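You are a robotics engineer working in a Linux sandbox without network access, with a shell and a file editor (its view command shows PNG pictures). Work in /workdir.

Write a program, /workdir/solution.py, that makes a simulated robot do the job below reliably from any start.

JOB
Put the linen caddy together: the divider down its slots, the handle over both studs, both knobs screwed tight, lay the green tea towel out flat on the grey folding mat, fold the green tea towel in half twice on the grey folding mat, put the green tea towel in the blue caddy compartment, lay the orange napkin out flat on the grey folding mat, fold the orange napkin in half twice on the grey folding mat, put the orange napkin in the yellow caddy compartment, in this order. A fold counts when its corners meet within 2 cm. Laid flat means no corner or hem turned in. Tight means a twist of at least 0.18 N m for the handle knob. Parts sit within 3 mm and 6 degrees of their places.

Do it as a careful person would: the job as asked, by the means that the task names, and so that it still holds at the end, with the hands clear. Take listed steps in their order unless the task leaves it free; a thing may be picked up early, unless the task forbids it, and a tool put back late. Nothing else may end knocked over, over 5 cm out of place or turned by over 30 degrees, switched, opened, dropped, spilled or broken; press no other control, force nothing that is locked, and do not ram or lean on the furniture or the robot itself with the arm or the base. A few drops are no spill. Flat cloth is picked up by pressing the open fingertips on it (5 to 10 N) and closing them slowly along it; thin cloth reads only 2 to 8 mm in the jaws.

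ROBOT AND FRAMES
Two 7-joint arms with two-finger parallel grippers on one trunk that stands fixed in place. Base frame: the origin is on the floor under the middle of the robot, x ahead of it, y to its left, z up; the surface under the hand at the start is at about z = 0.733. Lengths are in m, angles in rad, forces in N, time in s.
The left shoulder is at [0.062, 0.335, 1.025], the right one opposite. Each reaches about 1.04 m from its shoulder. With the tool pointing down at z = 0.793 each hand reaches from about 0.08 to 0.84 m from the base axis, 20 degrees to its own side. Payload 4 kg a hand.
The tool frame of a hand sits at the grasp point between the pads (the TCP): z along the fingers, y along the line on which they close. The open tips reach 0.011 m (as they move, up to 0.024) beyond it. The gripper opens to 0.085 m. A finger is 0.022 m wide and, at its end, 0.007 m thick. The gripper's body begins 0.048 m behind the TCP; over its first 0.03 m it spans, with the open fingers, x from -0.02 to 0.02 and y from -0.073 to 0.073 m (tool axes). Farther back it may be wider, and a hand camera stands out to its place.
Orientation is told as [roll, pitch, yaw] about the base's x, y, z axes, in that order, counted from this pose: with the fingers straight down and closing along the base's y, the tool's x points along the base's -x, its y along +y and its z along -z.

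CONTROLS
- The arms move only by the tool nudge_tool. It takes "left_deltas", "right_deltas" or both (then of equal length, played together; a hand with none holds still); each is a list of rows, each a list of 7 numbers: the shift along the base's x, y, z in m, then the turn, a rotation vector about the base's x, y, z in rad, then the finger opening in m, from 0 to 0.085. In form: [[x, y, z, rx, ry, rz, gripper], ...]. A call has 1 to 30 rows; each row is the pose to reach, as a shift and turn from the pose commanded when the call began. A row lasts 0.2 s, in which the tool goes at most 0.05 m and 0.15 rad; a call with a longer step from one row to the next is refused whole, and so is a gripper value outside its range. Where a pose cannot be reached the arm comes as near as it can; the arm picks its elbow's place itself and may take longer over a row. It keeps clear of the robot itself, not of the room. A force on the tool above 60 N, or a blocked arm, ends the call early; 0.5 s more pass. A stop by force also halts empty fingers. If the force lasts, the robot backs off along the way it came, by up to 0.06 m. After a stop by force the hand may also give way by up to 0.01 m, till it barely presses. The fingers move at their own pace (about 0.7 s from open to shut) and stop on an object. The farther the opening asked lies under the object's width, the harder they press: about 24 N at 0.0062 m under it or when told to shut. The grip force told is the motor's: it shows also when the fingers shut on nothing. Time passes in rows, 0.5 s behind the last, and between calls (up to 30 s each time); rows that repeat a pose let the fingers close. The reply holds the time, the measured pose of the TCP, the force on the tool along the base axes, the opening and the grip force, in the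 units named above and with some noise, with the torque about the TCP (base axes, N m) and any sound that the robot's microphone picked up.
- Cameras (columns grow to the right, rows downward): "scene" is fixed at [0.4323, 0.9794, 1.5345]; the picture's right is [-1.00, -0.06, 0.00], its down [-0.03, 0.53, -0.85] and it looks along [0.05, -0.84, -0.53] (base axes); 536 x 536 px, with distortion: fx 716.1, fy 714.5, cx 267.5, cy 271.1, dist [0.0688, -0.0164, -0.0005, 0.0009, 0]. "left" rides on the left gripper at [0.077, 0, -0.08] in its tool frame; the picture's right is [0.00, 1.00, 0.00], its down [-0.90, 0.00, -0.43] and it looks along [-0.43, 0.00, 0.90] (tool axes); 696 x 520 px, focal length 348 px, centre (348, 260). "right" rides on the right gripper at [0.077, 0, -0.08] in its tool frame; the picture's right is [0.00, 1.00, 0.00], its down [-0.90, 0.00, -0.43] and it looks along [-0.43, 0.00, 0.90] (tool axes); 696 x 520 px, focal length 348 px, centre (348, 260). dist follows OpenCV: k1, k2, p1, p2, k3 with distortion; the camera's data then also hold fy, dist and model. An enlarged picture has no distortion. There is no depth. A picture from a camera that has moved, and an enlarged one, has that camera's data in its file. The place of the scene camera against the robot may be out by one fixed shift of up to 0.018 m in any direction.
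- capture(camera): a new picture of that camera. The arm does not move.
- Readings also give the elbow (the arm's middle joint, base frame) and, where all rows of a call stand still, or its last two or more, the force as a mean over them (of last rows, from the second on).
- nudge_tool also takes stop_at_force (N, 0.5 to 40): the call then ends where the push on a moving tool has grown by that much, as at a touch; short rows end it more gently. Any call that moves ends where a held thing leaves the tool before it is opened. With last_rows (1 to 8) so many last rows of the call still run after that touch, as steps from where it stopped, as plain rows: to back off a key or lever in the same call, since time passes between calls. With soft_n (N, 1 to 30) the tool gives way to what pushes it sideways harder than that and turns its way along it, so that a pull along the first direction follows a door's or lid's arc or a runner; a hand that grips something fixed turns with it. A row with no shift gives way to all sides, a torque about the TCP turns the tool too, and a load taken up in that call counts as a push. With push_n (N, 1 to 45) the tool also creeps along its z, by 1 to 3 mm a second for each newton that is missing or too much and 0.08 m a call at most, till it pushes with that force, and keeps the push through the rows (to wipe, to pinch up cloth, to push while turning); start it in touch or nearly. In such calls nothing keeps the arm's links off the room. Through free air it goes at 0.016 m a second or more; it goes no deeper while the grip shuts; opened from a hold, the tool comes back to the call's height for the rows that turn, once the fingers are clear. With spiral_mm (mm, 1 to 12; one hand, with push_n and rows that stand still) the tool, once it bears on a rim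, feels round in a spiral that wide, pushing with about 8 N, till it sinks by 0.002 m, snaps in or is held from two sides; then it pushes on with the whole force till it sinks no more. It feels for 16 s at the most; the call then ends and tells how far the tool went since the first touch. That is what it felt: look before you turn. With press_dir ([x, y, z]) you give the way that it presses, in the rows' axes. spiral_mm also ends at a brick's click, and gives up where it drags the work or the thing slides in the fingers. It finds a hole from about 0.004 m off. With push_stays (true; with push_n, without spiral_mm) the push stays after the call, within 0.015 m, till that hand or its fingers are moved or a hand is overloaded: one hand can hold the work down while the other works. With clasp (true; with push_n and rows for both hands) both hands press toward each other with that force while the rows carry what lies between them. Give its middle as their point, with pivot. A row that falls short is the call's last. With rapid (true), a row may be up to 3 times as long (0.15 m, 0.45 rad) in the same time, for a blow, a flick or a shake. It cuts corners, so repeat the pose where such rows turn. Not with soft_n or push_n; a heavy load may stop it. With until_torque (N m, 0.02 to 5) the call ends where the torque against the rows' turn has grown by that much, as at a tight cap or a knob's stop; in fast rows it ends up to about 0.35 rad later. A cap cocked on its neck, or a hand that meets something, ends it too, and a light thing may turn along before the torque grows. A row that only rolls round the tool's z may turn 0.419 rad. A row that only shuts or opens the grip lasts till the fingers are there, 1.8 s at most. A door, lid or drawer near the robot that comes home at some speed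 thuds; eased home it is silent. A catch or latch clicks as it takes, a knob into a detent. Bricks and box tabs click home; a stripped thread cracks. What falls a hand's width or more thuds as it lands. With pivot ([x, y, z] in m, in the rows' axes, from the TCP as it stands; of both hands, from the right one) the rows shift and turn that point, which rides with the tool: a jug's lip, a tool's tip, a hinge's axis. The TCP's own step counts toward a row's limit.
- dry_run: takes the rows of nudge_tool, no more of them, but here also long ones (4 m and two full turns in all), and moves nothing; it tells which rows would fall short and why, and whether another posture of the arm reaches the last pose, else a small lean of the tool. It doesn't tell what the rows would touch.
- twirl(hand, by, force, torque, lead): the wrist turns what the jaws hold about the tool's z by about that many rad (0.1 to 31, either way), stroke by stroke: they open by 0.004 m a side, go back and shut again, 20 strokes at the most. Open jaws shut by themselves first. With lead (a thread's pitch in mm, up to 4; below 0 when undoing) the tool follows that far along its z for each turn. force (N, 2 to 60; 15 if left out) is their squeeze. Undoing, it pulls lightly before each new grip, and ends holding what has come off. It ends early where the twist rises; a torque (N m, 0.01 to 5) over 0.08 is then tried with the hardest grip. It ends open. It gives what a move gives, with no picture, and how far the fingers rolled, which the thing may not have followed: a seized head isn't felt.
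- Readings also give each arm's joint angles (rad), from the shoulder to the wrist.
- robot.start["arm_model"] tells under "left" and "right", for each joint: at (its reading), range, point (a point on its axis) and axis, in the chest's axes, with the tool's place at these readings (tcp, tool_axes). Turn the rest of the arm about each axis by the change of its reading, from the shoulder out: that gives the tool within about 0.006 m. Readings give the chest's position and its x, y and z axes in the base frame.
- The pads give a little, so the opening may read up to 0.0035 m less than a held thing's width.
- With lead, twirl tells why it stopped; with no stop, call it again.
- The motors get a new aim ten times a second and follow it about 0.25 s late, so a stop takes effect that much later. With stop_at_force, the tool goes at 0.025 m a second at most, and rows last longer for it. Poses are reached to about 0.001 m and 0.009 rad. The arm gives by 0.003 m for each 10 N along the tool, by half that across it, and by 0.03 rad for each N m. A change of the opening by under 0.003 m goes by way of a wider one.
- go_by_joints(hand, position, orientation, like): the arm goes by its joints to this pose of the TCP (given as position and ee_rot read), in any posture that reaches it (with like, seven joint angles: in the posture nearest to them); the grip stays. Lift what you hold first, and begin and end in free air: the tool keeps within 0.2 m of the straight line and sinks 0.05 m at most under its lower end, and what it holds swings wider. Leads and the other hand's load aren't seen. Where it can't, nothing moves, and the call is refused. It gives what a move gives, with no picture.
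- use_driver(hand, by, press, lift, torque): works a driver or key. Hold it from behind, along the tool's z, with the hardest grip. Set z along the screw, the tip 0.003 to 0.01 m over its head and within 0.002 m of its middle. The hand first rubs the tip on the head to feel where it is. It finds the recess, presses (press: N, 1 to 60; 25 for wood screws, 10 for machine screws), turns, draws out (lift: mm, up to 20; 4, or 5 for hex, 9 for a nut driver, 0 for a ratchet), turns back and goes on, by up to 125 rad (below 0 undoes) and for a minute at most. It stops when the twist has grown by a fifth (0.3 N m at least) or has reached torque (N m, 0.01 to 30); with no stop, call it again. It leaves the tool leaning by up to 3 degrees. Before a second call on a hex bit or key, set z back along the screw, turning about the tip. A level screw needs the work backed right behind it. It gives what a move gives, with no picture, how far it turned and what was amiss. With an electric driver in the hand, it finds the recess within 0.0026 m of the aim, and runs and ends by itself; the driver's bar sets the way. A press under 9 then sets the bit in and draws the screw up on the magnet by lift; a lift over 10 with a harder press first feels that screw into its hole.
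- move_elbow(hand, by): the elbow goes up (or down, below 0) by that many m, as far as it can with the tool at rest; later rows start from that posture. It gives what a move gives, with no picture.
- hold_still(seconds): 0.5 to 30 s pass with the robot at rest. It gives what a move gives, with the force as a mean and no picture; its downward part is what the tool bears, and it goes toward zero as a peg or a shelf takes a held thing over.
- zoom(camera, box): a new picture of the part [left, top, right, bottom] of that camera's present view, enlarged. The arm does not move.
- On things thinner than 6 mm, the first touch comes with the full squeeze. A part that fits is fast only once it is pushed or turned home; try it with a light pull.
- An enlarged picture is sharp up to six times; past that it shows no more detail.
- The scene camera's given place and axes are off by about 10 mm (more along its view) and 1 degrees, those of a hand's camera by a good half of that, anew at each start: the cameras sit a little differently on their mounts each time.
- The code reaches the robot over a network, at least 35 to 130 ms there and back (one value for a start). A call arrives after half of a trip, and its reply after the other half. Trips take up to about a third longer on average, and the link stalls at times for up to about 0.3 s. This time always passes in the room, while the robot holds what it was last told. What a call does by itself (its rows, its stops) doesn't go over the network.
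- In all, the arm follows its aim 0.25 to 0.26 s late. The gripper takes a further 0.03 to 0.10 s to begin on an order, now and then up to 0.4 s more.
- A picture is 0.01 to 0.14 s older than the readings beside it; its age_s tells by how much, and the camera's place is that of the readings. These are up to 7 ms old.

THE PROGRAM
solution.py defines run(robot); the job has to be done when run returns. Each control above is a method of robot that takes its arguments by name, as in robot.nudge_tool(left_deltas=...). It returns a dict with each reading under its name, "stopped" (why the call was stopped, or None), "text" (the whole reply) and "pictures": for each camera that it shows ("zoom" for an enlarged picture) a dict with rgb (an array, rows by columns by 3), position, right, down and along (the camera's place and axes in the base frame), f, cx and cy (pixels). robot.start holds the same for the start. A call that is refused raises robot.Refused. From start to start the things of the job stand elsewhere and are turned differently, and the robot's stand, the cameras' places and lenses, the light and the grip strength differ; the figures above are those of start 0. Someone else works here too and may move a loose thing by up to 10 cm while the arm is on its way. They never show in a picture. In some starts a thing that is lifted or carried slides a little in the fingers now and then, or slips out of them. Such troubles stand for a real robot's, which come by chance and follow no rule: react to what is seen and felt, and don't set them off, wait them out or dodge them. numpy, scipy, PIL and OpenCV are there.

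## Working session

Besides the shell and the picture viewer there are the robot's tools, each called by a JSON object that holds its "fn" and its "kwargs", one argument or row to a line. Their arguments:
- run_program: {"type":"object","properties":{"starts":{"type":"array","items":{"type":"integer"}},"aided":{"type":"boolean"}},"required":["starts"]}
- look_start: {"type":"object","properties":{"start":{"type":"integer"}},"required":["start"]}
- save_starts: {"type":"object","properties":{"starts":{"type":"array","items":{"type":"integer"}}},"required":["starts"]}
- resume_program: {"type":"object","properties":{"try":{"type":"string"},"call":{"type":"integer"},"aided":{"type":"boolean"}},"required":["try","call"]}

Start 0 reads:
t: 0.0
left_position: [0.4566, 0.0558, 0.9944]
left_ee_rot: [0.0, 0.0, 0.0]
left_contact_force: [0.1, 0.7, 0.3]
left_moment: [0.01, -0.01, 0.02]
left_opening: 0.0849
left_grasp_force: 0.1
left_joint angles: [0.393, 0.478, -0.332, 1.431, 0.157, 1.258, 2.403]
left_elbow: [0.2379, 0.2603, 1.399]
right_position: [0.4588, -0.3467, 1.0399]
right_ee_rot: [0.0, -0.002, 0.001]
right_contact_force: [-0.4, -0.7, 0.0]
right_moment: [0.0, -0.02, 0.02]
right_opening: 0.0852
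right_grasp_force: 0.1
right_joint angles: [0.852, 0.421, 1.304, 1.642, -0.412, 1.395, -2.637]
right_elbow: [0.1834, -0.2003, 1.4063]
chest position: [0.0002, 0.0001, 1.0248]
chest axes: [[1.0, 0.0004, 0.0], [-0.0004, 1.0, 0.0], [0.0, 0.0, 1.0]]
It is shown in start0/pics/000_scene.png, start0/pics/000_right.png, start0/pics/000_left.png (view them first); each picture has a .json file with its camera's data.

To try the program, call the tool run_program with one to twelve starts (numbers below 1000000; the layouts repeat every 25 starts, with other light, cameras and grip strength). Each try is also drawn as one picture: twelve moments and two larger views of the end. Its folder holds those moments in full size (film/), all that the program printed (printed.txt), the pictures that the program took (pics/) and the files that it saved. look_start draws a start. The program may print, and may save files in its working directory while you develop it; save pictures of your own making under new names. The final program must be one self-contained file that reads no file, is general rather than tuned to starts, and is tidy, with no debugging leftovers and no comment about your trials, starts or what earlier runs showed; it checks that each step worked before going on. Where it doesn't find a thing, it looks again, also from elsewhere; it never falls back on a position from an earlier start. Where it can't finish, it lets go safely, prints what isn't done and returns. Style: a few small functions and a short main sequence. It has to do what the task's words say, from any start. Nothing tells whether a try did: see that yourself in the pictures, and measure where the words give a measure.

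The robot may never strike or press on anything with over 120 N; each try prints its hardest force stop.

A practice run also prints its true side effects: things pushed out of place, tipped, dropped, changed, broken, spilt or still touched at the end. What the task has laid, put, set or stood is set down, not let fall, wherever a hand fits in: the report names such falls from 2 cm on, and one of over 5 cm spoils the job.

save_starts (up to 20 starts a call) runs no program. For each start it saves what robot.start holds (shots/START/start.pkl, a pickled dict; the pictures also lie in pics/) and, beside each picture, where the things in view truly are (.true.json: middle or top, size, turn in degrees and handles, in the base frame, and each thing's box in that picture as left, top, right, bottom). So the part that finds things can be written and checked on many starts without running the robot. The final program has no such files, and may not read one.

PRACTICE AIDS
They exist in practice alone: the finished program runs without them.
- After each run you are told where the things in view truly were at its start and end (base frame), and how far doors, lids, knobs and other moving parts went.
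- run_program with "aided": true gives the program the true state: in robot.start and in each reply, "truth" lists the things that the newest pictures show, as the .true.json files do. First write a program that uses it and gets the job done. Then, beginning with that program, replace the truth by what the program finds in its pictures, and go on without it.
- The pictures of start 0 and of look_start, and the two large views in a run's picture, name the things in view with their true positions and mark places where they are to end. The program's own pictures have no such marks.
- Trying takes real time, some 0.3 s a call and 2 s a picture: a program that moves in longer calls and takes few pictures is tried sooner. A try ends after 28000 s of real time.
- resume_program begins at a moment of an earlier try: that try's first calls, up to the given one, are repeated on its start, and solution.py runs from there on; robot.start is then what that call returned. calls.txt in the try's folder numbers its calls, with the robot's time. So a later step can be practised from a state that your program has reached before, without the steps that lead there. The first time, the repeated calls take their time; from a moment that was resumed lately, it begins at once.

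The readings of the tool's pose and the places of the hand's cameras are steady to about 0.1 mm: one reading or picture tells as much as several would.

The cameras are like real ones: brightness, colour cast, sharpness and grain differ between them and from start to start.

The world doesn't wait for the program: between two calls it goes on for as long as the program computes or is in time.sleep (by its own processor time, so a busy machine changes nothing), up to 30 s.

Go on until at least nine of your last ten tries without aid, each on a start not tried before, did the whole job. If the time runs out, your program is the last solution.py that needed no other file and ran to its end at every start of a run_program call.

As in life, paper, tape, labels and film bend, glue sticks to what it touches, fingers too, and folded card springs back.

```bash
cd /workdir; ls -laR . | head -50; nproc; free -g; python3 --version; python3 -c "import cv2, scipy, numpy; print(cv2.__version__, scipy.__version__, numpy.__version__)"; pip list 2>/dev/null
```

```text
.:
total 16
drwxr-xr-x  4 agent agent 4096 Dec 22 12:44 .
drwxr-xr-x 22 root  root  4096 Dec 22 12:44 ..
drwxr-xr-x  2 agent agent 4096 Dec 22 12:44 pics
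drwxr-xr-x  3 agent agent 4096 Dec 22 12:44 start0

./pics:
total 8
drwxr-xr-x 2 agent agent 4096 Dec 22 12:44 .
drwxr-xr-x 4 agent agent 4096 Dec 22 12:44 ..

./start0:
total 12
drwxr-xr-x 3 agent agent 4096 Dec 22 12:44 .
drwxr-xr-x 4 agent agent 4096 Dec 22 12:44 ..
drwxr-xr-x 2 agent agent 4096 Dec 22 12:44 pics

./start0/pics:
total 1192
drwxr-xr-x 2 agent agent   4096 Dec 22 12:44 .
drwxr-xr-x 3 agent agent   4096 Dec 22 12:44 ..
-rw-r--r-- 1 agent agent    195 Jan  1  1970 000_left.json
-rw-r--r-- 1 agent agent 434474 Jan  1  1970 000_left.png
-rw-r--r-- 1 agent agent    197 Jan  1  1970 000_right.json
-rw-r--r-- 1 agent agent 395278 Jan  1  1970 000_right.png
-rw-r--r-- 1 agent agent    276 Jan  1  1970 000_scene.json
-rw-r--r-- 1 agent agent 362972 Jan  1  1970 000_scene.png
2
               total        used        free      shared  buff/cache   available
Mem:               3           0           3           0           0           3
Swap:              0           0           0
Python 3.13.15
4.12.0 1.16.1 2.3.5
```

View /workdir/start0/pics/000_scene.png

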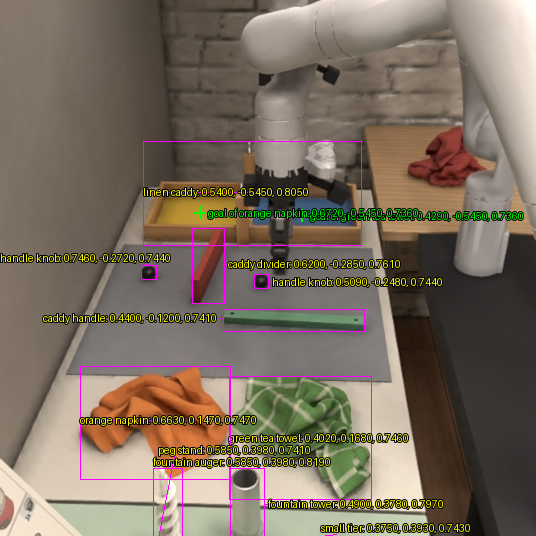

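View /workdir/start0/pics/000_right.png

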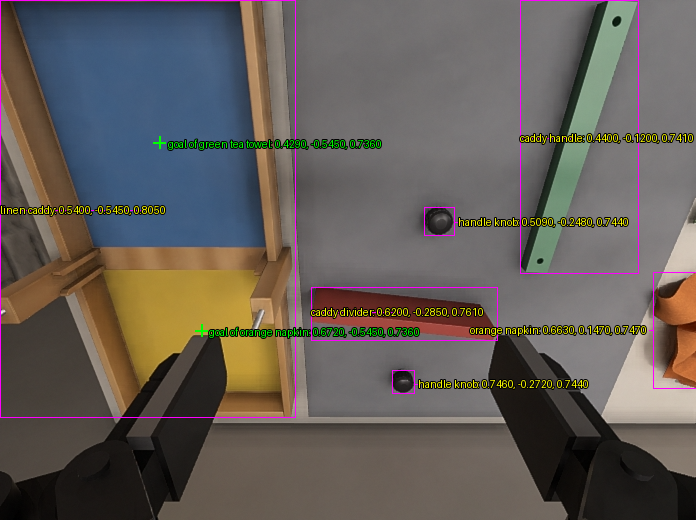

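View /workdir/start0/pics/000_left.png

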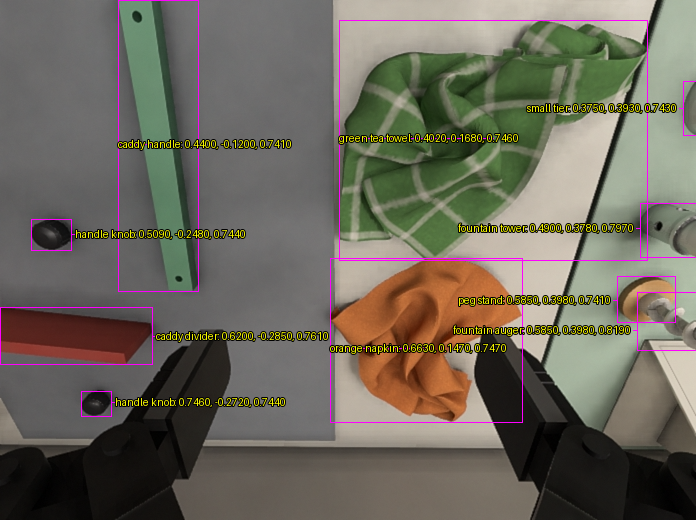

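{"fn": "save_starts", "kwargs": {
  "starts": [0,1,2,3,4,5,6,7,8,9,10,11]
}}

```text
shots/0: start.pkl, pics/000_scene.true.json, pics/000_right.true.json, pics/000_left.true.json
shots/1: start.pkl, pics/000_scene.true.json, pics/000_right.true.json, pics/000_left.true.json
shots/2: start.pkl, pics/000_scene.true.json, pics/000_right.true.json, pics/000_left.true.json
shots/3: start.pkl, pics/000_scene.true.json, pics/000_right.true.json, pics/000_left.true.json
shots/4: start.pkl, pics/000_scene.true.json, pics/000_right.true.json, pics/000_left.true.json
shots/5: start.pkl, pics/000_scene.true.json, pics/000_right.true.json, pics/000_left.true.json
shots/6: start.pkl, pics/000_scene.true.json, pics/000_right.true.json, pics/000_left.true.json
shots/7: start.pkl, pics/000_scene.true.json, pics/000_right.true.json, pics/000_left.true.json
shots/8: start.pkl, pics/000_scene.true.json, pics/000_right.true.json, pics/000_left.true.json
shots/9: start.pkl, pics/000_scene.true.json, pics/000_right.true.json, pics/000_left.true.json
shots/10: start.pkl, pics/000_scene.true.json, pics/000_right.true.json, pics/000_left.true.json
shots/11: start.pkl, pics/000_scene.true.json, pics/000_right.true.json, pics/000_left.true.json
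```

```bash
cd /workdir; cat start0/pics/*.json; ls -R shots | head -40; which gcc g++ cc clang; python3 -c "help('modules')" 2>/dev/null | tail -80
```

```text
{"position": [0.3801, 0.0558, 1.0738], "right": [-0.0013, 1.0, -0.0013], "down": [0.903, 0.0018, 0.4297], "along": [0.4297, -0.0006, -0.903], "f": 348.4, "cx": 348.0, "cy": 260.0, "age_s": 0.038}{"position": [0.383, -0.3463, 1.1193], "right": [-0.0017, 1.0, -0.0017], "down": [0.9025, 0.0023, 0.4307], "along": [0.4307, -0.0007, -0.9025], "f": 348.4, "cx": 348.0, "cy": 260.0, "age_s": 0.022}{"position": [0.4323, 0.9794, 1.5345], "right": [-0.9985, -0.0551, 0.0], "down": [-0.0294, 0.532, -0.8463], "along": [0.0467, -0.845, -0.5328], "f": 716.1, "cx": 267.5, "cy": 271.1, "fy": 714.5, "dist": [0.0688, -0.0164, -0.0005, 0.0009, 0], "model": "radial", "age_s": 0.048}shots:
0
1
10
11
2
3
4
5
6
7
8
9

shots/0:
pics
start.pkl

shots/0/pics:
000_left.json
000_left.png
000_left.true.json
000_right.json
000_right.png
000_right.true.json
000_scene.json
000_scene.png
000_scene.true.json

shots/1:
pics
start.pkl

shots/1/pics:
000_left.json
000_left.png
000_left.true.json
000_right.json
000_right.png
000_right.true.json
__future__          _string             fileinput           resource
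__hello__           _strptime           fnmatch             rlcompleter
__phello__          _struct             fractions           robot_link
_abc                _suggestions        fsspec              runpy
_aix_support        _symtable           ftplib              sched
_android_support    _sysconfig          functools           scipy
_apple_support      _sysconfigdata__linux_x86_64-linux-gnu gc                  secrets
_ast                _testbuffer         genericpath         select
_asyncio            _testcapi           getopt              selectors
_bisect             _testclinic         getpass             shelve
_blake2             _testclinic_limited gettext             shlex
_bz2                _testexternalinspection glfw                shutil
_codecs             _testimportmultiple glob                signal
_codecs_cn          _testinternalcapi   graphlib            site
_codecs_hk          _testlimitedcapi    grp                 smtplib
_codecs_iso2022     _testmultiphase     gzip                socket
_codecs_jp          _testsinglephase    hashlib             socketserver
_codecs_kr          _thread             heapq               sqlite3
_codecs_tw          _threading_local    hmac                sre_compile
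_collections        _tokenize           html                sre_constants
_collections_abc    _tracemalloc        http                sre_parse
_colorize           _typing             idlelib             ssl
_compat_pickle      _uuid               imaplib             stat
_compression        _warnings           importlib           statistics
_contextvars        _weakref            importlib_resources string
_csv                _weakrefset         inspect             stringprep
_ctypes             _xxtestfuzz         io                  struct
_ctypes_test        _zoneinfo           ipaddress           subprocess
_curses             abc                 itertools           symtable
_curses_panel       absl                json                sys
_datetime           antigravity         keyword             sysconfig
_dbm                argparse            linecache           syslog
_decimal            array               locale              tabnanny
_elementtree        ast                 logging             tarfile
_functools          asyncio             lzma                tempfile
_gdbm               atexit              mailbox             termios
_hashlib            base64              marshal             test
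_heapq              bdb                 math                textwrap
_imp                binascii            mimetypes           this
_interpchannels     bisect              mmap                threading
_interpqueues       builtins            modulefinder        time
_interpreters       bz2                 mujoco              timeit
_io                 cProfile            multiprocessing     tkinter
_ios_support        calendar            netrc               token
_json               cmath               ntpath              tokenize
_locale             cmd                 nturl2path          tomllib
_lsprof             code                numbers             trace
_lzma               codecs              numpy               traceback
_markupbase         codeop              opcode              tracemalloc
_md5                collections         operator            tty
_multibytecodec     colorsys            optparse            turtle
_multiprocessing    compileall          os                  turtledemo
_opcode             concurrent          pathlib             types
_opcode_metadata    configparser        pdb                 typing
_operator           contextlib          pickle              typing_extensions
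_osx_support        contextvars         pickletools         unicodedata
_pickle             copy                pkgutil             unittest
_posixshmem         copyreg             platform            urllib
_posixsubprocess    csv                 plistlib            uuid
_py_abc             ctypes              poplib              venv
_pydatetime         curses              posix               warnings
_pydecimal          cv2                 posixpath           wave
_pyio               dataclasses         pprint              weakref
_pylong             datetime            profile             webbrowser
_pyrepl             dbm                 pstats              wsgiref
_queue              decimal             pty                 xml
_random             difflib             pwd                 xmlrpc
_sha1               dis                 py_compile          xxlimited
_sha2               doctest             pyclbr              xxlimited_35
_sha3               email               pydoc               xxsubtype
_signal             encodings           pydoc_data          zipapp
_sitebuiltins       ensurepip           pyexpat             zipfile
_socket             enum                queue               zipimport
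_sqlite3            errno               quopri              zipp
_sre                etils               random              zlib
_ssl                faulthandler        re                  zoneinfo

Enter any module name to get more help.  Or, type "modules spam" to search
for modules whose name or summary contain the string "spam".
which: no gcc in (/usr/local/sbin:/usr/local/bin:/usr/sbin:/usr/bin:/sbin:/bin)
which: no g++ in (/usr/local/sbin:/usr/local/bin:/usr/sbin:/usr/bin:/sbin:/bin)
which: no cc in (/usr/local/sbin:/usr/local/bin:/usr/sbin:/usr/bin:/sbin:/bin)
which: no clang in (/usr/local/sbin:/usr/local/bin:/usr/sbin:/usr/bin:/sbin:/bin)
```

{"fn": "save_starts", "kwargs": {
  "starts": [12,13,14,15,16,17,18,19,20,21,22,23,24]
}}

```text
shots/12: start.pkl, pics/000_scene.true.json, pics/000_right.true.json, pics/000_left.true.json
shots/13: start.pkl, pics/000_scene.true.json, pics/000_right.true.json, pics/000_left.true.json
shots/14: start.pkl, pics/000_scene.true.json, pics/000_right.true.json, pics/000_left.true.json
shots/15: start.pkl, pics/000_scene.true.json, pics/000_right.true.json, pics/000_left.true.json
shots/16: start.pkl, pics/000_scene.true.json, pics/000_right.true.json, pics/000_left.true.json
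shots/17: start.pkl, pics/000_scene.true.json, pics/000_right.true.json, pics/000_left.true.json
shots/18: start.pkl, pics/000_scene.true.json, pics/000_right.true.json, pics/000_left.true.json
shots/19: start.pkl, pics/000_scene.true.json, pics/000_right.true.json, pics/000_left.true.json
shots/20: start.pkl, pics/000_scene.true.json, pics/000_right.true.json, pics/000_left.true.json
shots/21: start.pkl, pics/000_scene.true.json, pics/000_right.true.json, pics/000_left.true.json
shots/22: start.pkl, pics/000_scene.true.json, pics/000_right.true.json, pics/000_left.true.json
shots/23: start.pkl, pics/000_scene.true.json, pics/000_right.true.json, pics/000_left.true.json
shots/24: start.pkl, pics/000_scene.true.json, pics/000_right.true.json, pics/000_left.true.json
```

```bash
cd /workdir; python3 -c "
import pickle, json
s=pickle.load(open('shots/0/start.pkl','rb'))
for k,v in s.items():
    if k=='pictures':
        for c,p in v.items(): print(c,{a:(b if a!='rgb' else b.shape) for a,b in p.items()})
    else: print(k,':',v)
print(open('shots/0/pics/000_scene.true.json').read())
"
```

```text
stopped : None
text : t: 0.0
left_position: [0.4566, 0.0558, 0.9944]
left_ee_rot: [0.0, 0.0, 0.0]
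left_contact_force: [0.1, 0.7, 0.3]
left_moment: [0.01, -0.01, 0.02]
left_opening: 0.0849
left_grasp_force: 0.1
left_joint angles: [0.393, 0.478, -0.332, 1.431, 0.157, 1.258, 2.403]
left_elbow: [0.2379, 0.2603, 1.399]
right_position: [0.4588, -0.3467, 1.0399]
right_ee_rot: [0.0, -0.002, 0.001]
right_contact_force: [-0.4, -0.7, 0.0]
right_moment: [0.0, -0.02, 0.02]
right_opening: 0.0852
right_grasp_force: 0.1
right_joint angles: [0.852, 0.421, 1.304, 1.642, -0.412, 1.395, -2.637]
right_elbow: [0.1834, -0.2003, 1.4063]
chest position: [0.0002, 0.0001, 1.0248]
chest axes: [[1.0, 0.0004, 0.0], [-0.0004, 1.0, 0.0], [0.0, 0.0, 1.0]]
t : 0.0
left_position : [0.4566, 0.0558, 0.9944]
left_ee_rot : [0.0, 0.0, 0.0]
left_contact_force : [0.1, 0.7, 0.3]
left_moment : [0.01, -0.01, 0.02]
left_opening : 0.0849
left_grasp_force : 0.1
left_joint angles : [0.393, 0.478, -0.332, 1.431, 0.157, 1.258, 2.403]
left_elbow : [0.2379, 0.2603, 1.399]
right_position : [0.4588, -0.3467, 1.0399]
right_ee_rot : [0.0, -0.002, 0.001]
right_contact_force : [-0.4, -0.7, 0.0]
right_moment : [0.0, -0.02, 0.02]
right_opening : 0.0852
right_grasp_force : 0.1
right_joint angles : [0.852, 0.421, 1.304, 1.642, -0.412, 1.395, -2.637]
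right_elbow : [0.1834, -0.2003, 1.4063]
chest position : [0.0002, 0.0001, 1.0248]
chest axes : [[1.0, 0.0004, 0.0], [-0.0004, 1.0, 0.0], [0.0, 0.0, 1.0]]
scene {'position': array([0.4323, 0.9794, 1.5345]), 'right': array([-0.9985, -0.0551,  0.    ]), 'down': array([-0.0294,  0.532 , -0.8463]), 'along': array([ 0.0467, -0.845 , -0.5328]), 'f': 716.1, 'cx': 267.5, 'cy': 271.1, 'fy': 714.5, 'dist': array([ 0.0688, -0.0164, -0.0005,  0.0009,  0.    ]), 'model': 'radial', 'age_s': 0.048, 'rgb': (536, 536, 3)}
right {'position': array([ 0.383 , -0.3463,  1.1193]), 'right': array([-0.0017,  1.    , -0.0017]), 'down': array([0.9025, 0.0023, 0.4307]), 'along': array([ 4.307e-01, -7.000e-04, -9.025e-01]), 'f': 348.4, 'cx': 348.0, 'cy': 260.0, 'age_s': 0.022, 'rgb': (520, 696, 3)}
left {'position': array([0.3801, 0.0558, 1.0738]), 'right': array([-0.0013,  1.    , -0.0013]), 'down': array([0.903 , 0.0018, 0.4297]), 'along': array([ 4.297e-01, -6.000e-04, -9.030e-01]), 'f': 348.4, 'cx': 348.0, 'cy': 260.0, 'age_s': 0.038, 'rgb': (520, 696, 3)}
arm_model : {'left': {'at': [0.39252, 0.47805, -0.33126, 1.431, 0.15778, 1.25856, 2.40332], 'range': [[-3.05433, 3.05433], [-2.19911, 2.19911], [-3.05433, 3.05433], [0.03491, 2.53073], [-3.05433, 3.05433], [-2.04204, 2.04204], [-3.05433, 3.05433]], 'point': [[0.06, 0.33, -0.1284], [0.0621, 0.335, 0.0], [0.1539, 0.3038, 0.1868], [0.2393, 0.2619, 0.3745], [0.3821, 0.1236, 0.3115], [0.4565, 0.0557, 0.279], [0.4564, 0.0555, 0.1115]], 'axis': [[0.0, 0.0, -1.0], [0.3826, 0.9239, 0.0], [0.425, -0.176, 0.8879], [0.6287, 0.7631, -0.1497], [0.7041, -0.6403, -0.3071], [0.6727, 0.7399, -0.0001], [0.0, -0.0001, -1.0]], 'slides': [False, False, False, False, False, False, False], 'tcp': [0.4564, 0.0555, -0.0305], 'tool_axes': [[-1.0, -0.0004, 0.0], [-0.0004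, 1.0, -0.0001], [0.0, -0.0001, -1.0]]}, 'right': {'at': [0.85137, 0.4208, 1.30359, 1.64323, -0.41207, 1.39504, -2.63702], 'range': [[-3.05433, 3.05433], [-2.19911, 2.19911], [-3.05433, 3.05433], [0.03491, 2.53073], [-3.05433, 3.05433], [-2.04204, 2.04204], [-3.05433, 3.05433]], 'point': [[0.06, -0.33, -0.1284], [0.064, -0.3335, 0.0], [0.1255, -0.2731, 0.192], [0.1845, -0.2031, 0.3815], [0.3667, -0.2968, 0.3428], [0.4582, -0.347, 0.3245], [0.4585, -0.3469, 0.157]], 'axis': [[0.0, 0.0, 1.0], [-0.7522, 0.6589, 0.0], [-0.2692, -0.3073, -0.9128], [0.3814, 0.8363, -0.394], [-0.8626, 0.4752, 0.1736], [0.4826, 0.8759, 0.0004], [-0.0013, 0.0003, 1.0]], 'slides': [False, False, False, False, False, False, False], 'tcp': [0.4587, -0.3469, 0.015], 'tool_axes': [[-1.0, -0.001, -0.0013], [-0.001, 1.0, -0.0003], [0.0013, -0.0003, -1.0]]}}
{"time_s": 0.0, "things": [{"name": "caddy divider", "centre": [0.62, -0.285, 0.761], "size": [0.212, 0.015, 0.056], "yaw": -97.0, "tilt": 0, "foot_top_z": [0.733, 0.789], "box": [192, 228, 224, 303]}, {"name": "caddy handle", "centre": [0.44, -0.12, 0.741], "size": [0.264, 0.026, 0.016], "yaw": 177.0, "tilt": 0, "foot_top_z": [0.733, 0.749], "box": [223, 309, 364, 331]}, {"name": "handle knob", "centre": [0.746, -0.272, 0.744], "size": [0.03, 0.03, 0.023], "yaw": -176.0, "tilt": 0, "foot_top_z": [0.733, 0.756], "box": [141, 265, 156, 279]}, {"name": "handle knob", "centre": [0.509, -0.248, 0.744], "size": [0.03, 0.03, 0.023], "yaw": 71.0, "tilt": 0, "foot_top_z": [0.733, 0.756], "box": [254, 274, 268, 288]}, {"name": "green tea towel", "centre": [0.402, 0.168, 0.746], "corners": [[0.321, 0.215, 0.731], [0.514, 0.046, 0.736], [0.547, 0.149, 0.732], [0.367, 0.298, 0.739]], "top_z": 0.788, "own_corners": [[0.376, 0.258, 0.731], [0.34, 0.185, 0.733], [0.513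, 0.074, 0.731], [0.547, 0.149, 0.732]], "lies_open": 0.29, "box": [229, 376, 371, 499]}, {"name": "grey folding mat", "top": [0.55, -0.185, 0.733], "size": [0.45, 0.56], "yaw": -90.0}, {"name": "blue caddy compartment", "top": [0.429, -0.545, 0.736], "size": [0.212, 0.247], "yaw": -90.0}, {"name": "orange napkin", "centre": [0.663, 0.147, 0.747], "corners": [[0.538, 0.184, 0.738], [0.607, 0.035, 0.74], [0.768, 0.174, 0.731], [0.611, 0.263, 0.731]], "top_z": 0.784, "own_corners": [[0.707, 0.174, 0.731], [0.751, 0.106, 0.731], [0.601, 0.043, 0.731], [0.611, 0.263, 0.731]], "lies_open": 0.33, "box": [80, 366, 230, 479]}, {"name": "yellow caddy compartment", "top": [0.672, -0.545, 0.736], "size": [0.212, 0.207], "yaw": -90.0}, {"name": "linen caddy", "centre": [0.54, -0.545, 0.805], "size": [0.254, 0.49, 0.15], "yaw": -90.0, "tilt": 0, "foot_top_z": [0.73, 0.88], "box": [143, 141, 361, 245]}, {"name": "fountain tower", "centre": [0.49, 0.378, 0.797], "size": [0.042, 0.042, 0.134], "yaw": -90.0, "tilt": 0, "foot_top_z": [0.73, 0.864], "box": [230, 468, 264, 544]}, {"name": "fountain auger", "centre": [0.585, 0.398, 0.819], "size": [0.027, 0.026, 0.158], "yaw": -90.0, "tilt": 0, "foot_top_z": [0.74, 0.898], "box": [153, 468, 182, 544]}, {"name": "small tier", "centre": [0.375, 0.393, 0.743], "size": [0.068, 0.068, 0.027], "yaw": -90.0, "tilt": 0, "foot_top_z": [0.73, 0.757], "box": [321, 536, 352, 544]}, {"name": "peg stand", "centre": [0.585, 0.398, 0.741], "size": [0.056, 0.056, 0.022], "yaw": -90.0, "tilt": 0, "foot_top_z": [0.73, 0.752], "box": [158, 538, 190, 544]}]}
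```

```bash
cd /workdir; mkdir -p dev view; python3 -c "
import pickle, json, numpy as np, cv2
ims={'scene':[], 'left':[], 'right':[]}
for i in range(25):
    s=pickle.load(open(f'shots/{i}/start.pkl','rb'))
    th={}
    for c in ['scene','left','right']:
        ims[c].append(cv2.resize(s['pictures'][c]['rgb'],(380,380 if c=='scene' else 284),interpolation=cv2.INTER_AREA))
        for t in json.load(open(f'shots/{i}/pics/000_{c}.true.json'))['things']:
            th[(t['name'],tuple(t.get('centre',t.get('top',[]))))]=t
    print(i,'L',s['left_position'],'R',s['right_position'],'cam',s['pictures']['scene']['position'],s['pictures']['scene']['rgb'].shape,s['pictures']['left']['f'],s['pictures']['right']['f'])
    o=''
    for (n,c),t in th.items():
        if n in('caddy divider','caddy handle','handle knob','grey folding mat','linen caddy','blue caddy compartment','yellow caddy compartment','green tea towel','orange napkin'):
            o+=f' {n.split()[-1][:4] if \"comp\" not in n else n[:4]}{list(c)}'.replace(', ',',')+(f'y{t.get(\"yaw\"):.0f}' if 'yaw' in t and 'knob' not in n and 'comp' not in n else '')
            if n in ('grey folding mat','linen caddy') : o+=str(t['size']).replace(', ',',')
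    print(o)
for c in ims:
    cv2.imwrite(f'view/all_{c}.png',np.vstack([np.hstack(ims[c][r*5:r*5+5]) for r in range(5)])[...,::-1])
"
```

```text
0 L [0.4566, 0.0558, 0.9944] R [0.4588, -0.3467, 1.0399] cam [0.4323 0.9794 1.5345] (536, 536, 3) 348.4 348.4
 divi[0.62,-0.285,0.761]y-97 hand[0.44,-0.12,0.741]y177 knob[0.746,-0.272,0.744] knob[0.509,-0.248,0.744] towe[0.402,0.168,0.746] mat[0.55,-0.185,0.733]y-90[0.45,0.56] blue[0.429,-0.545,0.736] napk[0.663,0.147,0.747] yell[0.672,-0.545,0.736] cadd[0.54,-0.545,0.805]y-90[0.254,0.49,0.15]
1 L [0.4491, 0.0992, 1.049] R [0.5061, -0.298, 1.0339] cam [ 0.3477 -1.0171  1.3862] (536, 536, 3) 348.4 348.4
 divi[0.493,-0.099,0.761]y-91 hand[0.757,-0.306,0.741]y-20 knob[0.566,-0.368,0.744] knob[0.688,-0.186,0.744] towe[0.49,0.169,0.748] mat[0.65,-0.185,0.733]y-90[0.45,0.56] blue[0.528,-0.545,0.736] napk[0.811,0.151,0.746] yell[0.771,-0.545,0.736] cadd[0.64,-0.545,0.805]y-90[0.254,0.49,0.15]
2 L [0.4529, 0.0798, 1.0541] R [0.447, -0.3094, 1.0749] cam [0.5005 0.5995 1.4865] (536, 536, 3) 348.4 348.4
 divi[0.679,-0.308,0.761]y57 hand[0.465,-0.231,0.741]y-172 knob[0.453,-0.333,0.744] knob[0.592,-0.119,0.744] towe[0.382,0.197,0.746] mat[0.55,-0.185,0.733]y-90[0.45,0.56] blue[0.429,-0.545,0.736] napk[0.668,0.143,0.747] yell[0.672,-0.545,0.736] cadd[0.54,-0.545,0.805]y-90[0.254,0.49,0.15]
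3 L [0.5322, 0.1097, 0.9815] R [0.4227, -0.342, 1.0672] cam [ 0.4612 -0.9215  1.5521] (536, 536, 3) 348.4 348.4
 divi[0.616,-0.199,0.761]y92 hand[0.417,-0.148,0.741]y-90 knob[0.462,-0.345,0.744] knob[0.624,-0.361,0.744] towe[0.408,0.165,0.746] mat[0.55,-0.185,0.733]y-90[0.45,0.56] blue[0.429,-0.545,0.736] napk[0.716,0.169,0.75] yell[0.672,-0.545,0.736] cadd[0.54,-0.545,0.805]y-90[0.254,0.49,0.15]
4 L [0.533, 0.1061, 0.9863] R [0.461, -0.3439, 1.0209] cam [ 0.1941 -0.9981  1.3647] (536, 536, 3) 348.4 348.4
 divi[0.607,-0.256,0.761]y86 hand[0.525,-0.199,0.741]y-83 knob[0.325,-0.331,0.744] knob[0.415,-0.331,0.744] towe[0.407,0.102,0.747] mat[0.55,-0.185,0.733]y-90[0.45,0.56] blue[0.429,-0.545,0.736] napk[0.68,0.177,0.747] yell[0.672,-0.545,0.736] cadd[0.54,-0.545,0.805]y-90[0.254,0.49,0.15]
5 L [0.4579, 0.0414, 0.9932] R [0.5349, -0.4684, 1.0077] cam [0.6851 0.4863 1.5934] (536, 536, 3) 348.4 348.4
 divi[0.449,-0.08,0.761]y27 hand[0.47,-0.251,0.741]y169 knob[0.662,-0.28,0.744] knob[0.444,-0.179,0.744] towe[0.416,0.168,0.745] mat[0.55,-0.185,0.733]y-90[0.45,0.56] blue[0.429,-0.545,0.736] napk[0.651,0.185,0.747] yell[0.672,-0.545,0.736] cadd[0.54,-0.545,0.805]y-90[0.254,0.49,0.15]
6 L [0.53, 0.1202, 0.9903] R [0.4659, -0.2799, 1.0563] cam [ 0.742  -0.8468  1.6189] (536, 536, 3) 348.4 348.4
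 divi[0.769,-0.275,0.761]y-43 hand[0.668,-0.131,0.741]y-6 knob[0.518,-0.296,0.744] knob[0.634,-0.26,0.744] towe[0.492,0.18,0.747] mat[0.65,-0.185,0.733]y-90[0.45,0.56] blue[0.529,-0.545,0.736] napk[0.76,0.183,0.749] yell[0.772,-0.545,0.736] cadd[0.64,-0.545,0.805]y-90[0.254,0.49,0.15]
7 L [0.3761, 0.0104, 1.0475] R [0.4814, -0.4016, 1.0534] cam [0.5421 0.8218 1.7635] (536, 536, 3) 348.4 348.4
 divi[0.564,-0.271,0.761]y-97 hand[0.43,-0.231,0.741]y-79 knob[0.334,-0.358,0.744] knob[0.668,-0.239,0.744] towe[0.318,0.119,0.748] mat[0.5,-0.185,0.733]y-90[0.45,0.56] blue[0.378,-0.545,0.736] napk[0.617,0.185,0.747] yell[0.621,-0.545,0.736] cadd[0.49,-0.545,0.805]y-90[0.254,0.49,0.15]
8 L [0.4561, 0.0578, 1.0234] R [0.5634, -0.4986, 0.9824] cam [0.612  0.5803 1.5243] (536, 536, 3) 348.4 348.4
 divi[0.44,-0.265,0.761]y26 hand[0.571,-0.127,0.741]y-91 knob[0.56,-0.363,0.744] knob[0.359,-0.114,0.744] towe[0.392,0.169,0.745] mat[0.55,-0.185,0.733]y-90[0.45,0.56] blue[0.429,-0.545,0.736] napk[0.666,0.177,0.747] yell[0.672,-0.545,0.736] cadd[0.54,-0.545,0.805]y-90[0.254,0.49,0.15]
9 L [0.3757, -0.0186, 1.0439] R [0.4438, -0.492, 1.0658] cam [ 0.6246 -0.8679  1.6832] (536, 536, 3) 348.4 348.4
 divi[0.718,-0.275,0.761]y72 hand[0.589,-0.363,0.741]y-67 knob[0.374,-0.434,0.744] knob[0.489,-0.448,0.744] towe[0.375,0.083,0.747] mat[0.55,-0.285,0.733]y-90[0.45,0.56] blue[0.428,-0.645,0.736] napk[0.705,0.073,0.749] yell[0.671,-0.645,0.736] cadd[0.54,-0.645,0.805]y-90[0.254,0.49,0.15]
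10 L [0.3751, 0.0263, 1.0429] R [0.4991, -0.3798, 1.0466] cam [0.515  0.6398 1.4231] (536, 536, 3) 348.4 348.4
 divi[0.669,-0.222,0.761]y-98 hand[0.35,-0.268,0.741]y26 knob[0.547,-0.178,0.744] knob[0.58,-0.323,0.744] towe[0.354,0.13,0.749] mat[0.5,-0.185,0.733]y-90[0.45,0.56] blue[0.378,-0.545,0.736] napk[0.65,0.16,0.745] yell[0.621,-0.545,0.736] cadd[0.49,-0.545,0.805]y-90[0.254,0.49,0.15]
11 L [0.3747, -0.0329, 1.0221] R [0.455, -0.5993, 1.0255] cam [ 0.1053 -0.9192  1.5851] (536, 536, 3) 348.4 348.4
 divi[0.327,-0.205,0.761]y87 hand[0.584,-0.222,0.741]y6 knob[0.362,-0.456,0.744] knob[0.505,-0.376,0.744] towe[0.294,0.027,0.747] mat[0.5,-0.285,0.733]y-90[0.45,0.56] blue[0.378,-0.645,0.736] napk[0.58,0.085,0.746] yell[0.621,-0.645,0.736] cadd[0.49,-0.645,0.805]y-90[0.254,0.49,0.15]
12 L [0.4559, 0.0598, 0.9811] R [0.4872, -0.3948, 0.9992] cam [ 0.246  -0.7866  1.6511] (536, 536, 3) 348.4 348.4
 divi[0.643,-0.25,0.761]y-111 hand[0.377,-0.281,0.741]y-3 knob[0.383,-0.162,0.744] knob[0.376,-0.221,0.744] towe[0.301,0.187,0.75] mat[0.5,-0.185,0.733]y-90[0.45,0.56] blue[0.378,-0.545,0.736] napk[0.654,0.156,0.745] yell[0.621,-0.545,0.736] cadd[0.49,-0.545,0.805]y-90[0.254,0.49,0.15]
13 L [0.531, 0.1155, 1.022] R [0.4542, -0.2988, 1.0318] cam [ 0.2886 -0.9825  1.4112] (536, 536, 3) 348.4 348.4
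 divi[0.807,-0.251,0.761]y108 hand[0.673,-0.198,0.741]y-82 knob[0.495,-0.312,0.744] knob[0.539,-0.108,0.744] towe[0.46,0.109,0.749] mat[0.6,-0.185,0.733]y-90[0.45,0.56] blue[0.479,-0.545,0.736] napk[0.727,0.17,0.747] yell[0.722,-0.545,0.736] cadd[0.59,-0.545,0.805]y-90[0.254,0.49,0.15]
14 L [0.4421, 0.1267, 1.0425] R [0.5125, -0.3611, 0.9959] cam [0.6477 0.5925 1.4899] (536, 536, 3) 348.4 348.4
 divi[0.68,-0.203,0.761]y-95 hand[0.779,-0.227,0.741]y-72 knob[0.623,-0.313,0.744] knob[0.589,-0.129,0.744] towe[0.423,0.126,0.75] mat[0.6,-0.185,0.733]y-90[0.45,0.56] blue[0.478,-0.545,0.736] napk[0.67,0.172,0.746] yell[0.721,-0.545,0.736] cadd[0.59,-0.545,0.805]y-90[0.254,0.49,0.15]
15 L [0.5428, 0.028, 1.0624] R [0.4624, -0.3701, 1.0498] cam [0.3185 0.578  1.4385] (536, 536, 3) 348.4 348.4
 divi[0.62,-0.182,0.761]y-44 hand[0.37,-0.377,0.741]y-4 knob[0.474,-0.316,0.744] knob[0.348,-0.285,0.744] towe[0.368,0.146,0.747] mat[0.5,-0.235,0.733]y-90[0.45,0.56] blue[0.379,-0.595,0.736] napk[0.636,0.105,0.747] yell[0.622,-0.595,0.736] cadd[0.49,-0.595,0.805]y-90[0.254,0.49,0.15]
16 L [0.4575, 0.0478, 0.989] R [0.4988, -0.3802, 1.0219] cam [ 0.1173 -0.7426  1.6105] (536, 536, 3) 348.4 348.4
 divi[0.647,-0.26,0.761]y-91 hand[0.597,-0.21,0.741]y93 knob[0.383,-0.275,0.744] knob[0.722,-0.366,0.744] towe[0.365,0.133,0.748] mat[0.55,-0.185,0.733]y-90[0.45,0.56] blue[0.428,-0.545,0.736] napk[0.638,0.189,0.745] yell[0.671,-0.545,0.736] cadd[0.54,-0.545,0.805]y-90[0.254,0.49,0.15]
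17 L [0.5325, 0.1084, 0.9792] R [0.5596, -0.4744, 0.9972] cam [ 0.0161 -0.8742  1.4137] (536, 536, 3) 348.4 348.4
 divi[0.676,-0.126,0.761]y-63 hand[0.612,-0.28,0.741]y-7 knob[0.535,-0.08,0.744] knob[0.416,-0.269,0.744] towe[0.383,0.095,0.749] mat[0.55,-0.185,0.733]y-90[0.45,0.56] blue[0.429,-0.545,0.736] napk[0.671,0.174,0.749] yell[0.672,-0.545,0.736] cadd[0.54,-0.545,0.805]y-90[0.254,0.49,0.15]
18 L [0.3762, 0.0026, 0.9816] R [0.4596, -0.4266, 1.0497] cam [0.7027 0.723  1.8005] (536, 536, 3) 348.4 348.4
 divi[0.667,-0.311,0.761]y86 hand[0.563,-0.224,0.741]y-112 knob[0.515,-0.396,0.744] knob[0.457,-0.306,0.744] towe[0.394,0.093,0.746] mat[0.55,-0.235,0.733]y-90[0.45,0.56] blue[0.428,-0.595,0.736] napk[0.637,0.137,0.749] yell[0.671,-0.595,0.736] cadd[0.54,-0.595,0.805]y-90[0.254,0.49,0.15]
19 L [0.3761, -0.002, 0.9929] R [0.4404, -0.5045, 1.087] cam [ 0.1254 -1.0095  1.4338] (536, 536, 3) 348.4 348.4
 divi[0.683,-0.402,0.761]y-44 hand[0.555,-0.293,0.741]y-86 knob[0.429,-0.425,0.744] knob[0.523,-0.468,0.744] towe[0.4,0.061,0.747] mat[0.55,-0.285,0.733]y-90[0.45,0.56] blue[0.429,-0.645,0.736] napk[0.699,0.072,0.748] yell[0.672,-0.645,0.736] cadd[0.54,-0.645,0.805]y-90[0.254,0.49,0.15]
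20 L [0.4563, 0.0554, 1.0224] R [0.5581, -0.4435, 0.9935] cam [0.2243 0.5831 1.3778] (536, 536, 3) 348.4 348.4
 divi[0.577,-0.195,0.761]y94 hand[0.329,-0.192,0.741]y-100 knob[0.443,-0.157,0.744] knob[0.432,-0.334,0.744] towe[0.351,0.122,0.747] mat[0.5,-0.235,0.733]y-90[0.45,0.56] blue[0.379,-0.595,0.736] napk[0.65,0.127,0.746] yell[0.622,-0.595,0.736] cadd[0.49,-0.595,0.805]y-90[0.254,0.49,0.15]
21 L [0.4432, 0.1217, 1.0583] R [0.4507, -0.3038, 1.0832] cam [ 0.6016 -1.0134  1.4251] (536, 536, 3) 348.4 348.4
 divi[0.484,-0.187,0.761]y9 hand[0.74,-0.166,0.741]y76 knob[0.588,-0.248,0.744] knob[0.436,-0.278,0.744] towe[0.399,0.137,0.748] mat[0.55,-0.185,0.733]y-90[0.45,0.56] blue[0.429,-0.545,0.736] napk[0.658,0.179,0.746] yell[0.672,-0.545,0.736] cadd[0.54,-0.545,0.805]y-90[0.254,0.49,0.15]
22 L [0.4571, 0.0497, 0.9829] R [0.5169, -0.355, 0.9778] cam [ 1.4000e-03 -8.0830e-01  1.4685e+00] (536, 536, 3) 348.4 348.4
 divi[0.539,-0.191,0.761]y31 hand[0.452,-0.327,0.741]y162 knob[0.396,-0.172,0.744] knob[0.504,-0.031,0.744] towe[0.417,0.125,0.746] mat[0.55,-0.185,0.733]y-90[0.45,0.56] blue[0.429,-0.545,0.736] napk[0.675,0.166,0.747] yell[0.672,-0.545,0.736] cadd[0.54,-0.545,0.805]y-90[0.254,0.49,0.15]
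23 L [0.454, 0.0728, 1.0517] R [0.4387, -0.3209, 1.0506] cam [ 0.2439 -0.8874  1.5373] (536, 536, 3) 348.4 348.4
 divi[0.717,-0.279,0.761]y-40 hand[0.523,-0.146,0.741]y0 knob[0.39,-0.251,0.744] knob[0.559,-0.36,0.744] towe[0.427,0.142,0.747] mat[0.55,-0.185,0.733]y-90[0.45,0.56] blue[0.429,-0.545,0.736] napk[0.66,0.178,0.744] yell[0.672,-0.545,0.736] cadd[0.54,-0.545,0.805]y-90[0.254,0.49,0.15]
24 L [0.5427, 0.03, 1.0649] R [0.4326, -0.3293, 1.0855] cam [ 0.6434 -0.8289  1.6756] (536, 536, 3) 348.4 348.4
 divi[0.645,-0.16,0.761]y147 hand[0.414,-0.155,0.741]y-30 knob[0.332,-0.352,0.744] knob[0.492,-0.401,0.744] towe[0.388,0.107,0.747] mat[0.55,-0.235,0.733]y-90[0.45,0.56] blue[0.429,-0.595,0.736] napk[0.677,0.109,0.746] yell[0.672,-0.595,0.736] cadd[0.54,-0.595,0.805]y-90[0.254,0.49,0.15]
```

View /workdir/view/all_scene.png

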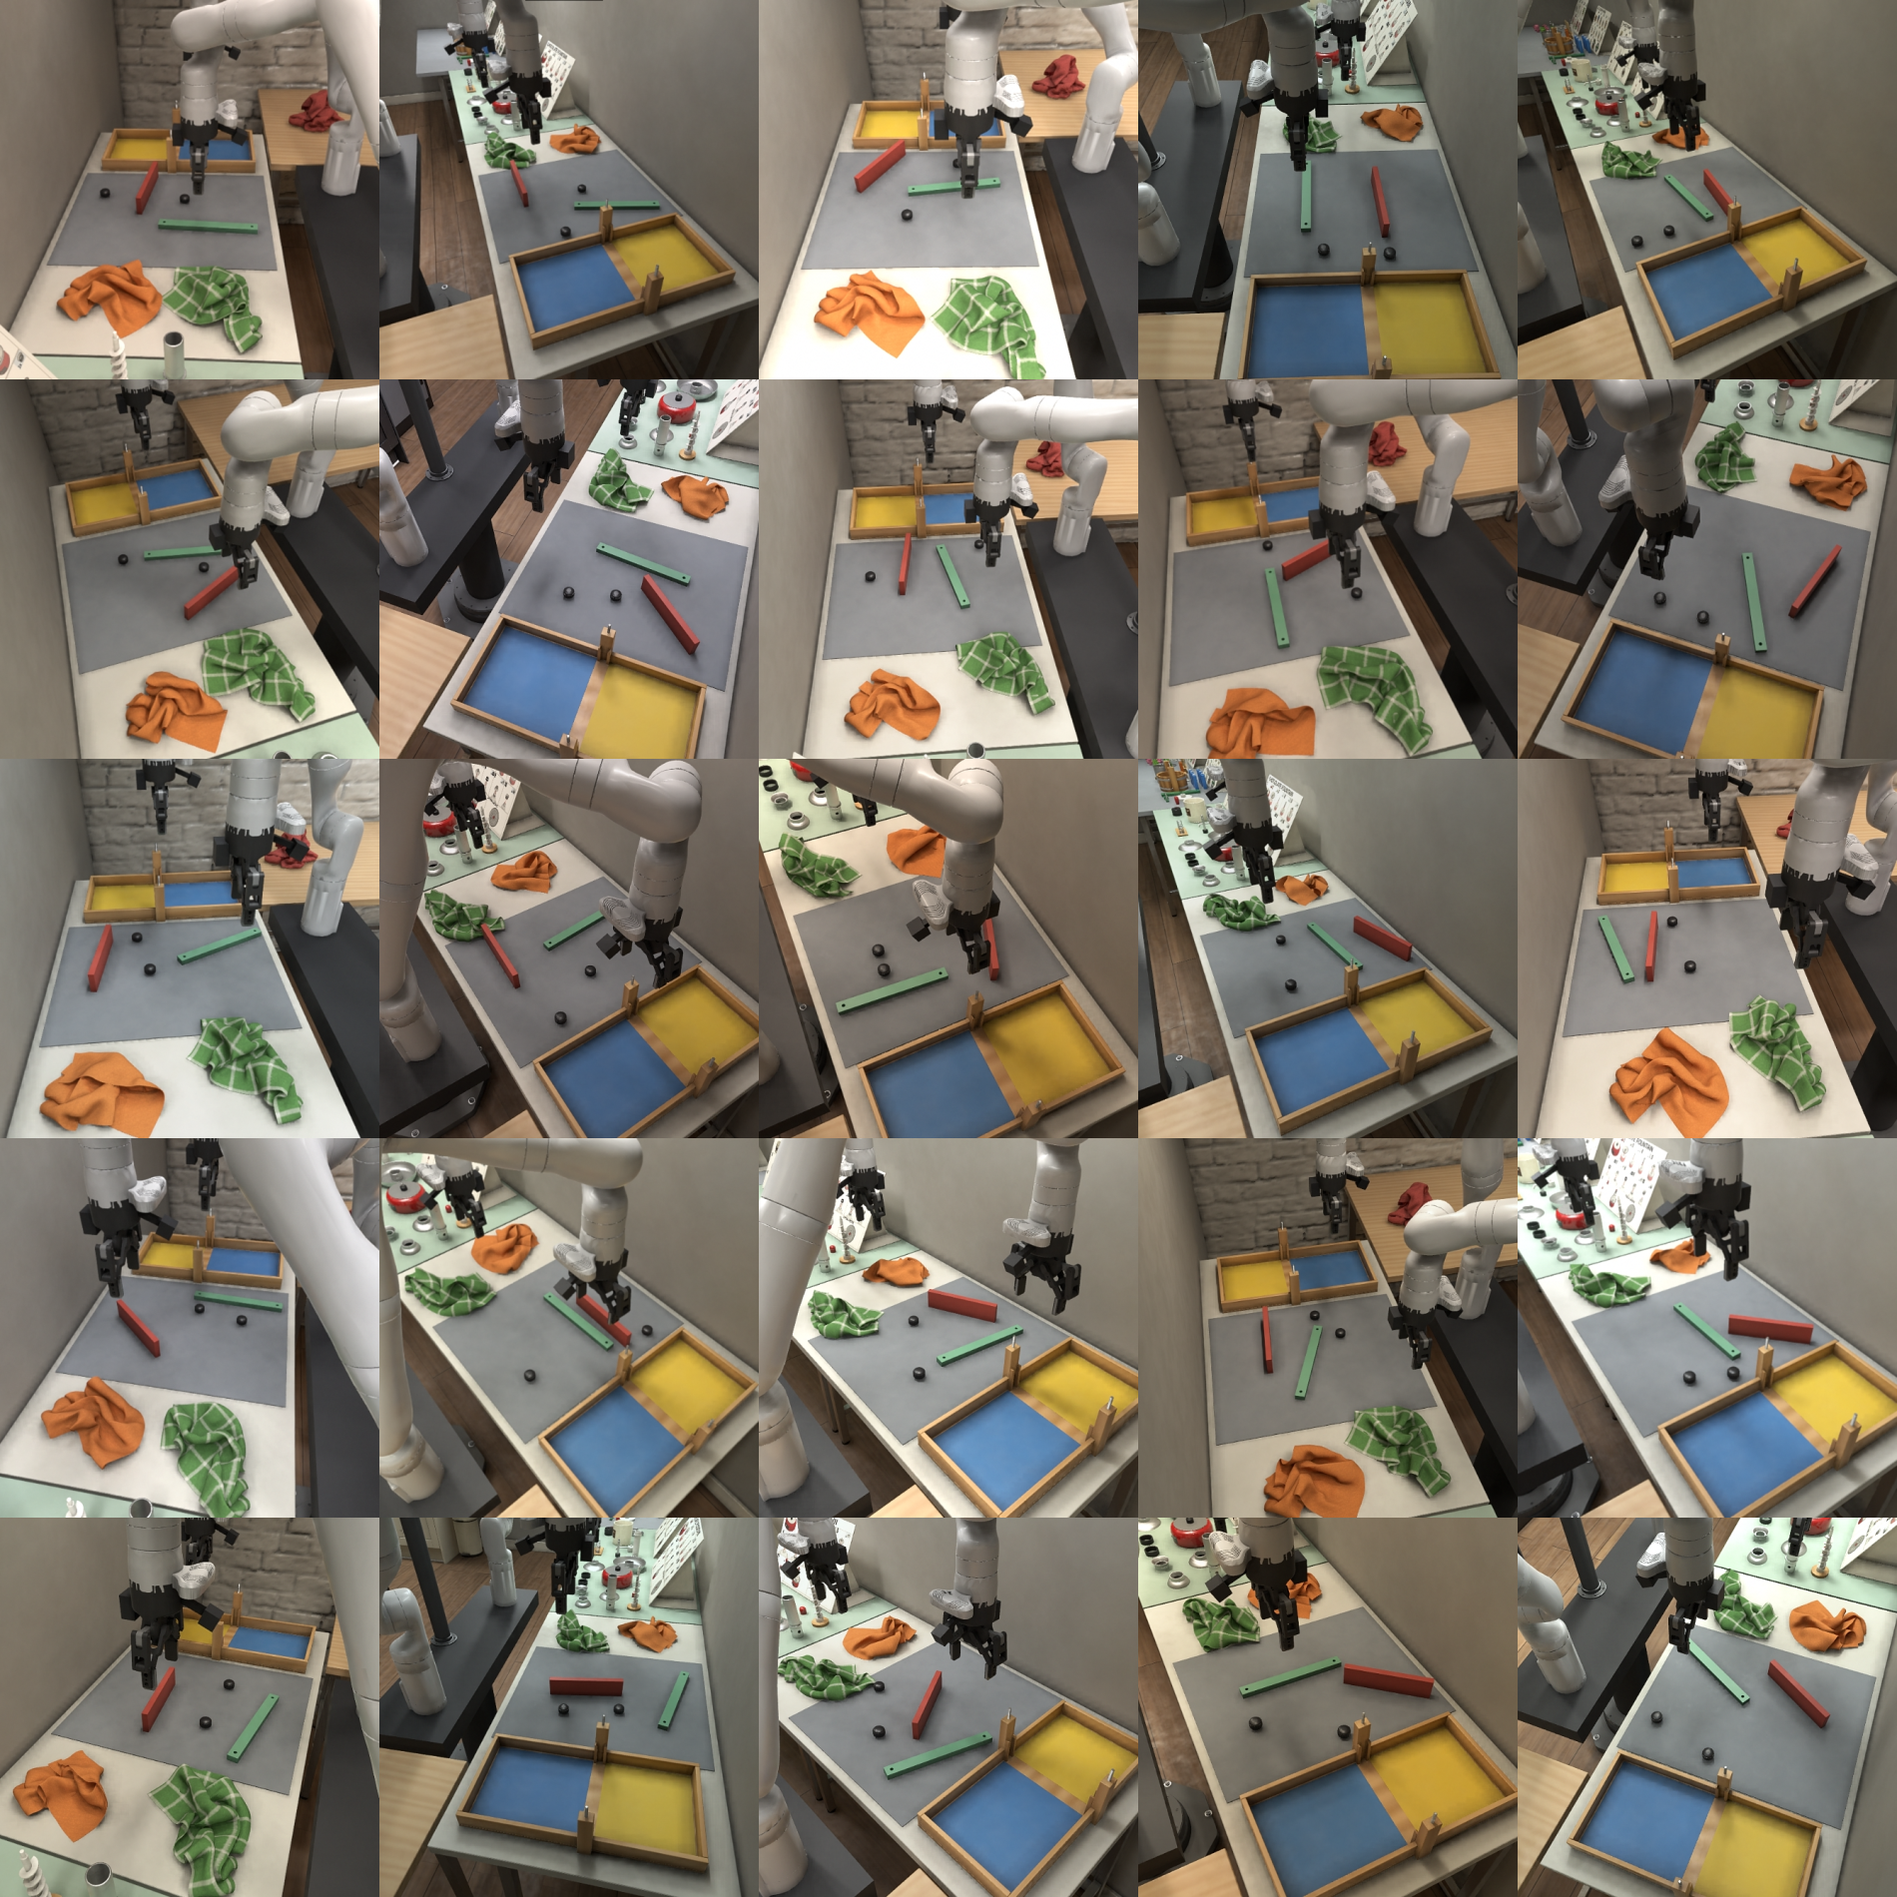

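```bash
cd /workdir; cat > solution.py <<'EOF'
import os, time, json, pickle
import numpy as np
from scipy.spatial.transform import Rotation as Rot

def run(robot):
    print(os.getcwd(), os.listdir('.'))
    s = robot.start
    print(json.dumps(s['truth'])[:600])
    cur = {h: np.array(s[h+'_position']) for h in ('left','right')}
    def go(h, p):
        d = np.array(p) - cur[h]
        n = int(np.ceil(np.linalg.norm(d)/0.045))
        t=time.time()
        r = robot.nudge_tool(**{h+'_deltas': [[*(d*(i+1)/n),0,0,0,0.085] for i in range(n)]})
        cur[h] = np.array(p)
        print('go', n, time.time()-t, r['t'], r[h+'_position'], p, list(r['pictures']), [k for k in r])
        return r
    r = go('right', [0.56,-0.545,0.98])
    print(r['text'])
    for c in ('right','scene'):
        t=time.time(); r = robot.capture(camera=c); print('cap', time.time()-t, r.get('t'), r['text'], [k for k in r])
    go('right', [0.53,-0.43,0.92])
    robot.capture(camera='right')
    t=time.time(); r = robot.zoom(camera='right', box=[250,200,450,400]); print('zoom', time.time()-t, r['text'], {k:(v if k!='rgb' else v.shape) for k,v in r['pictures']['zoom'].items()})
    go('right', [0.53,-0.66,0.92])
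    robot.capture(camera='right')
    go('right', [0.50,-0.25,0.92])
    go('right', [0.50,-0.25,0.80])
    robot.capture(camera='right')
    t=time.time(); r = robot.hold_still(seconds=10); print('hold', time.time()-t, r['t'])
    t=time.time(); r = robot.dry_run(right_deltas=[[0.3,0,0,0,0,0,0.085],[0.4,0,0,0,0,0,0.085],[0.5,0,0,0,0,0,0.085]]); print('dry', time.time()-t, r)
    print(json.dumps(robot.capture(camera='scene')['truth']))
EOF
```

```text
(no output)
```

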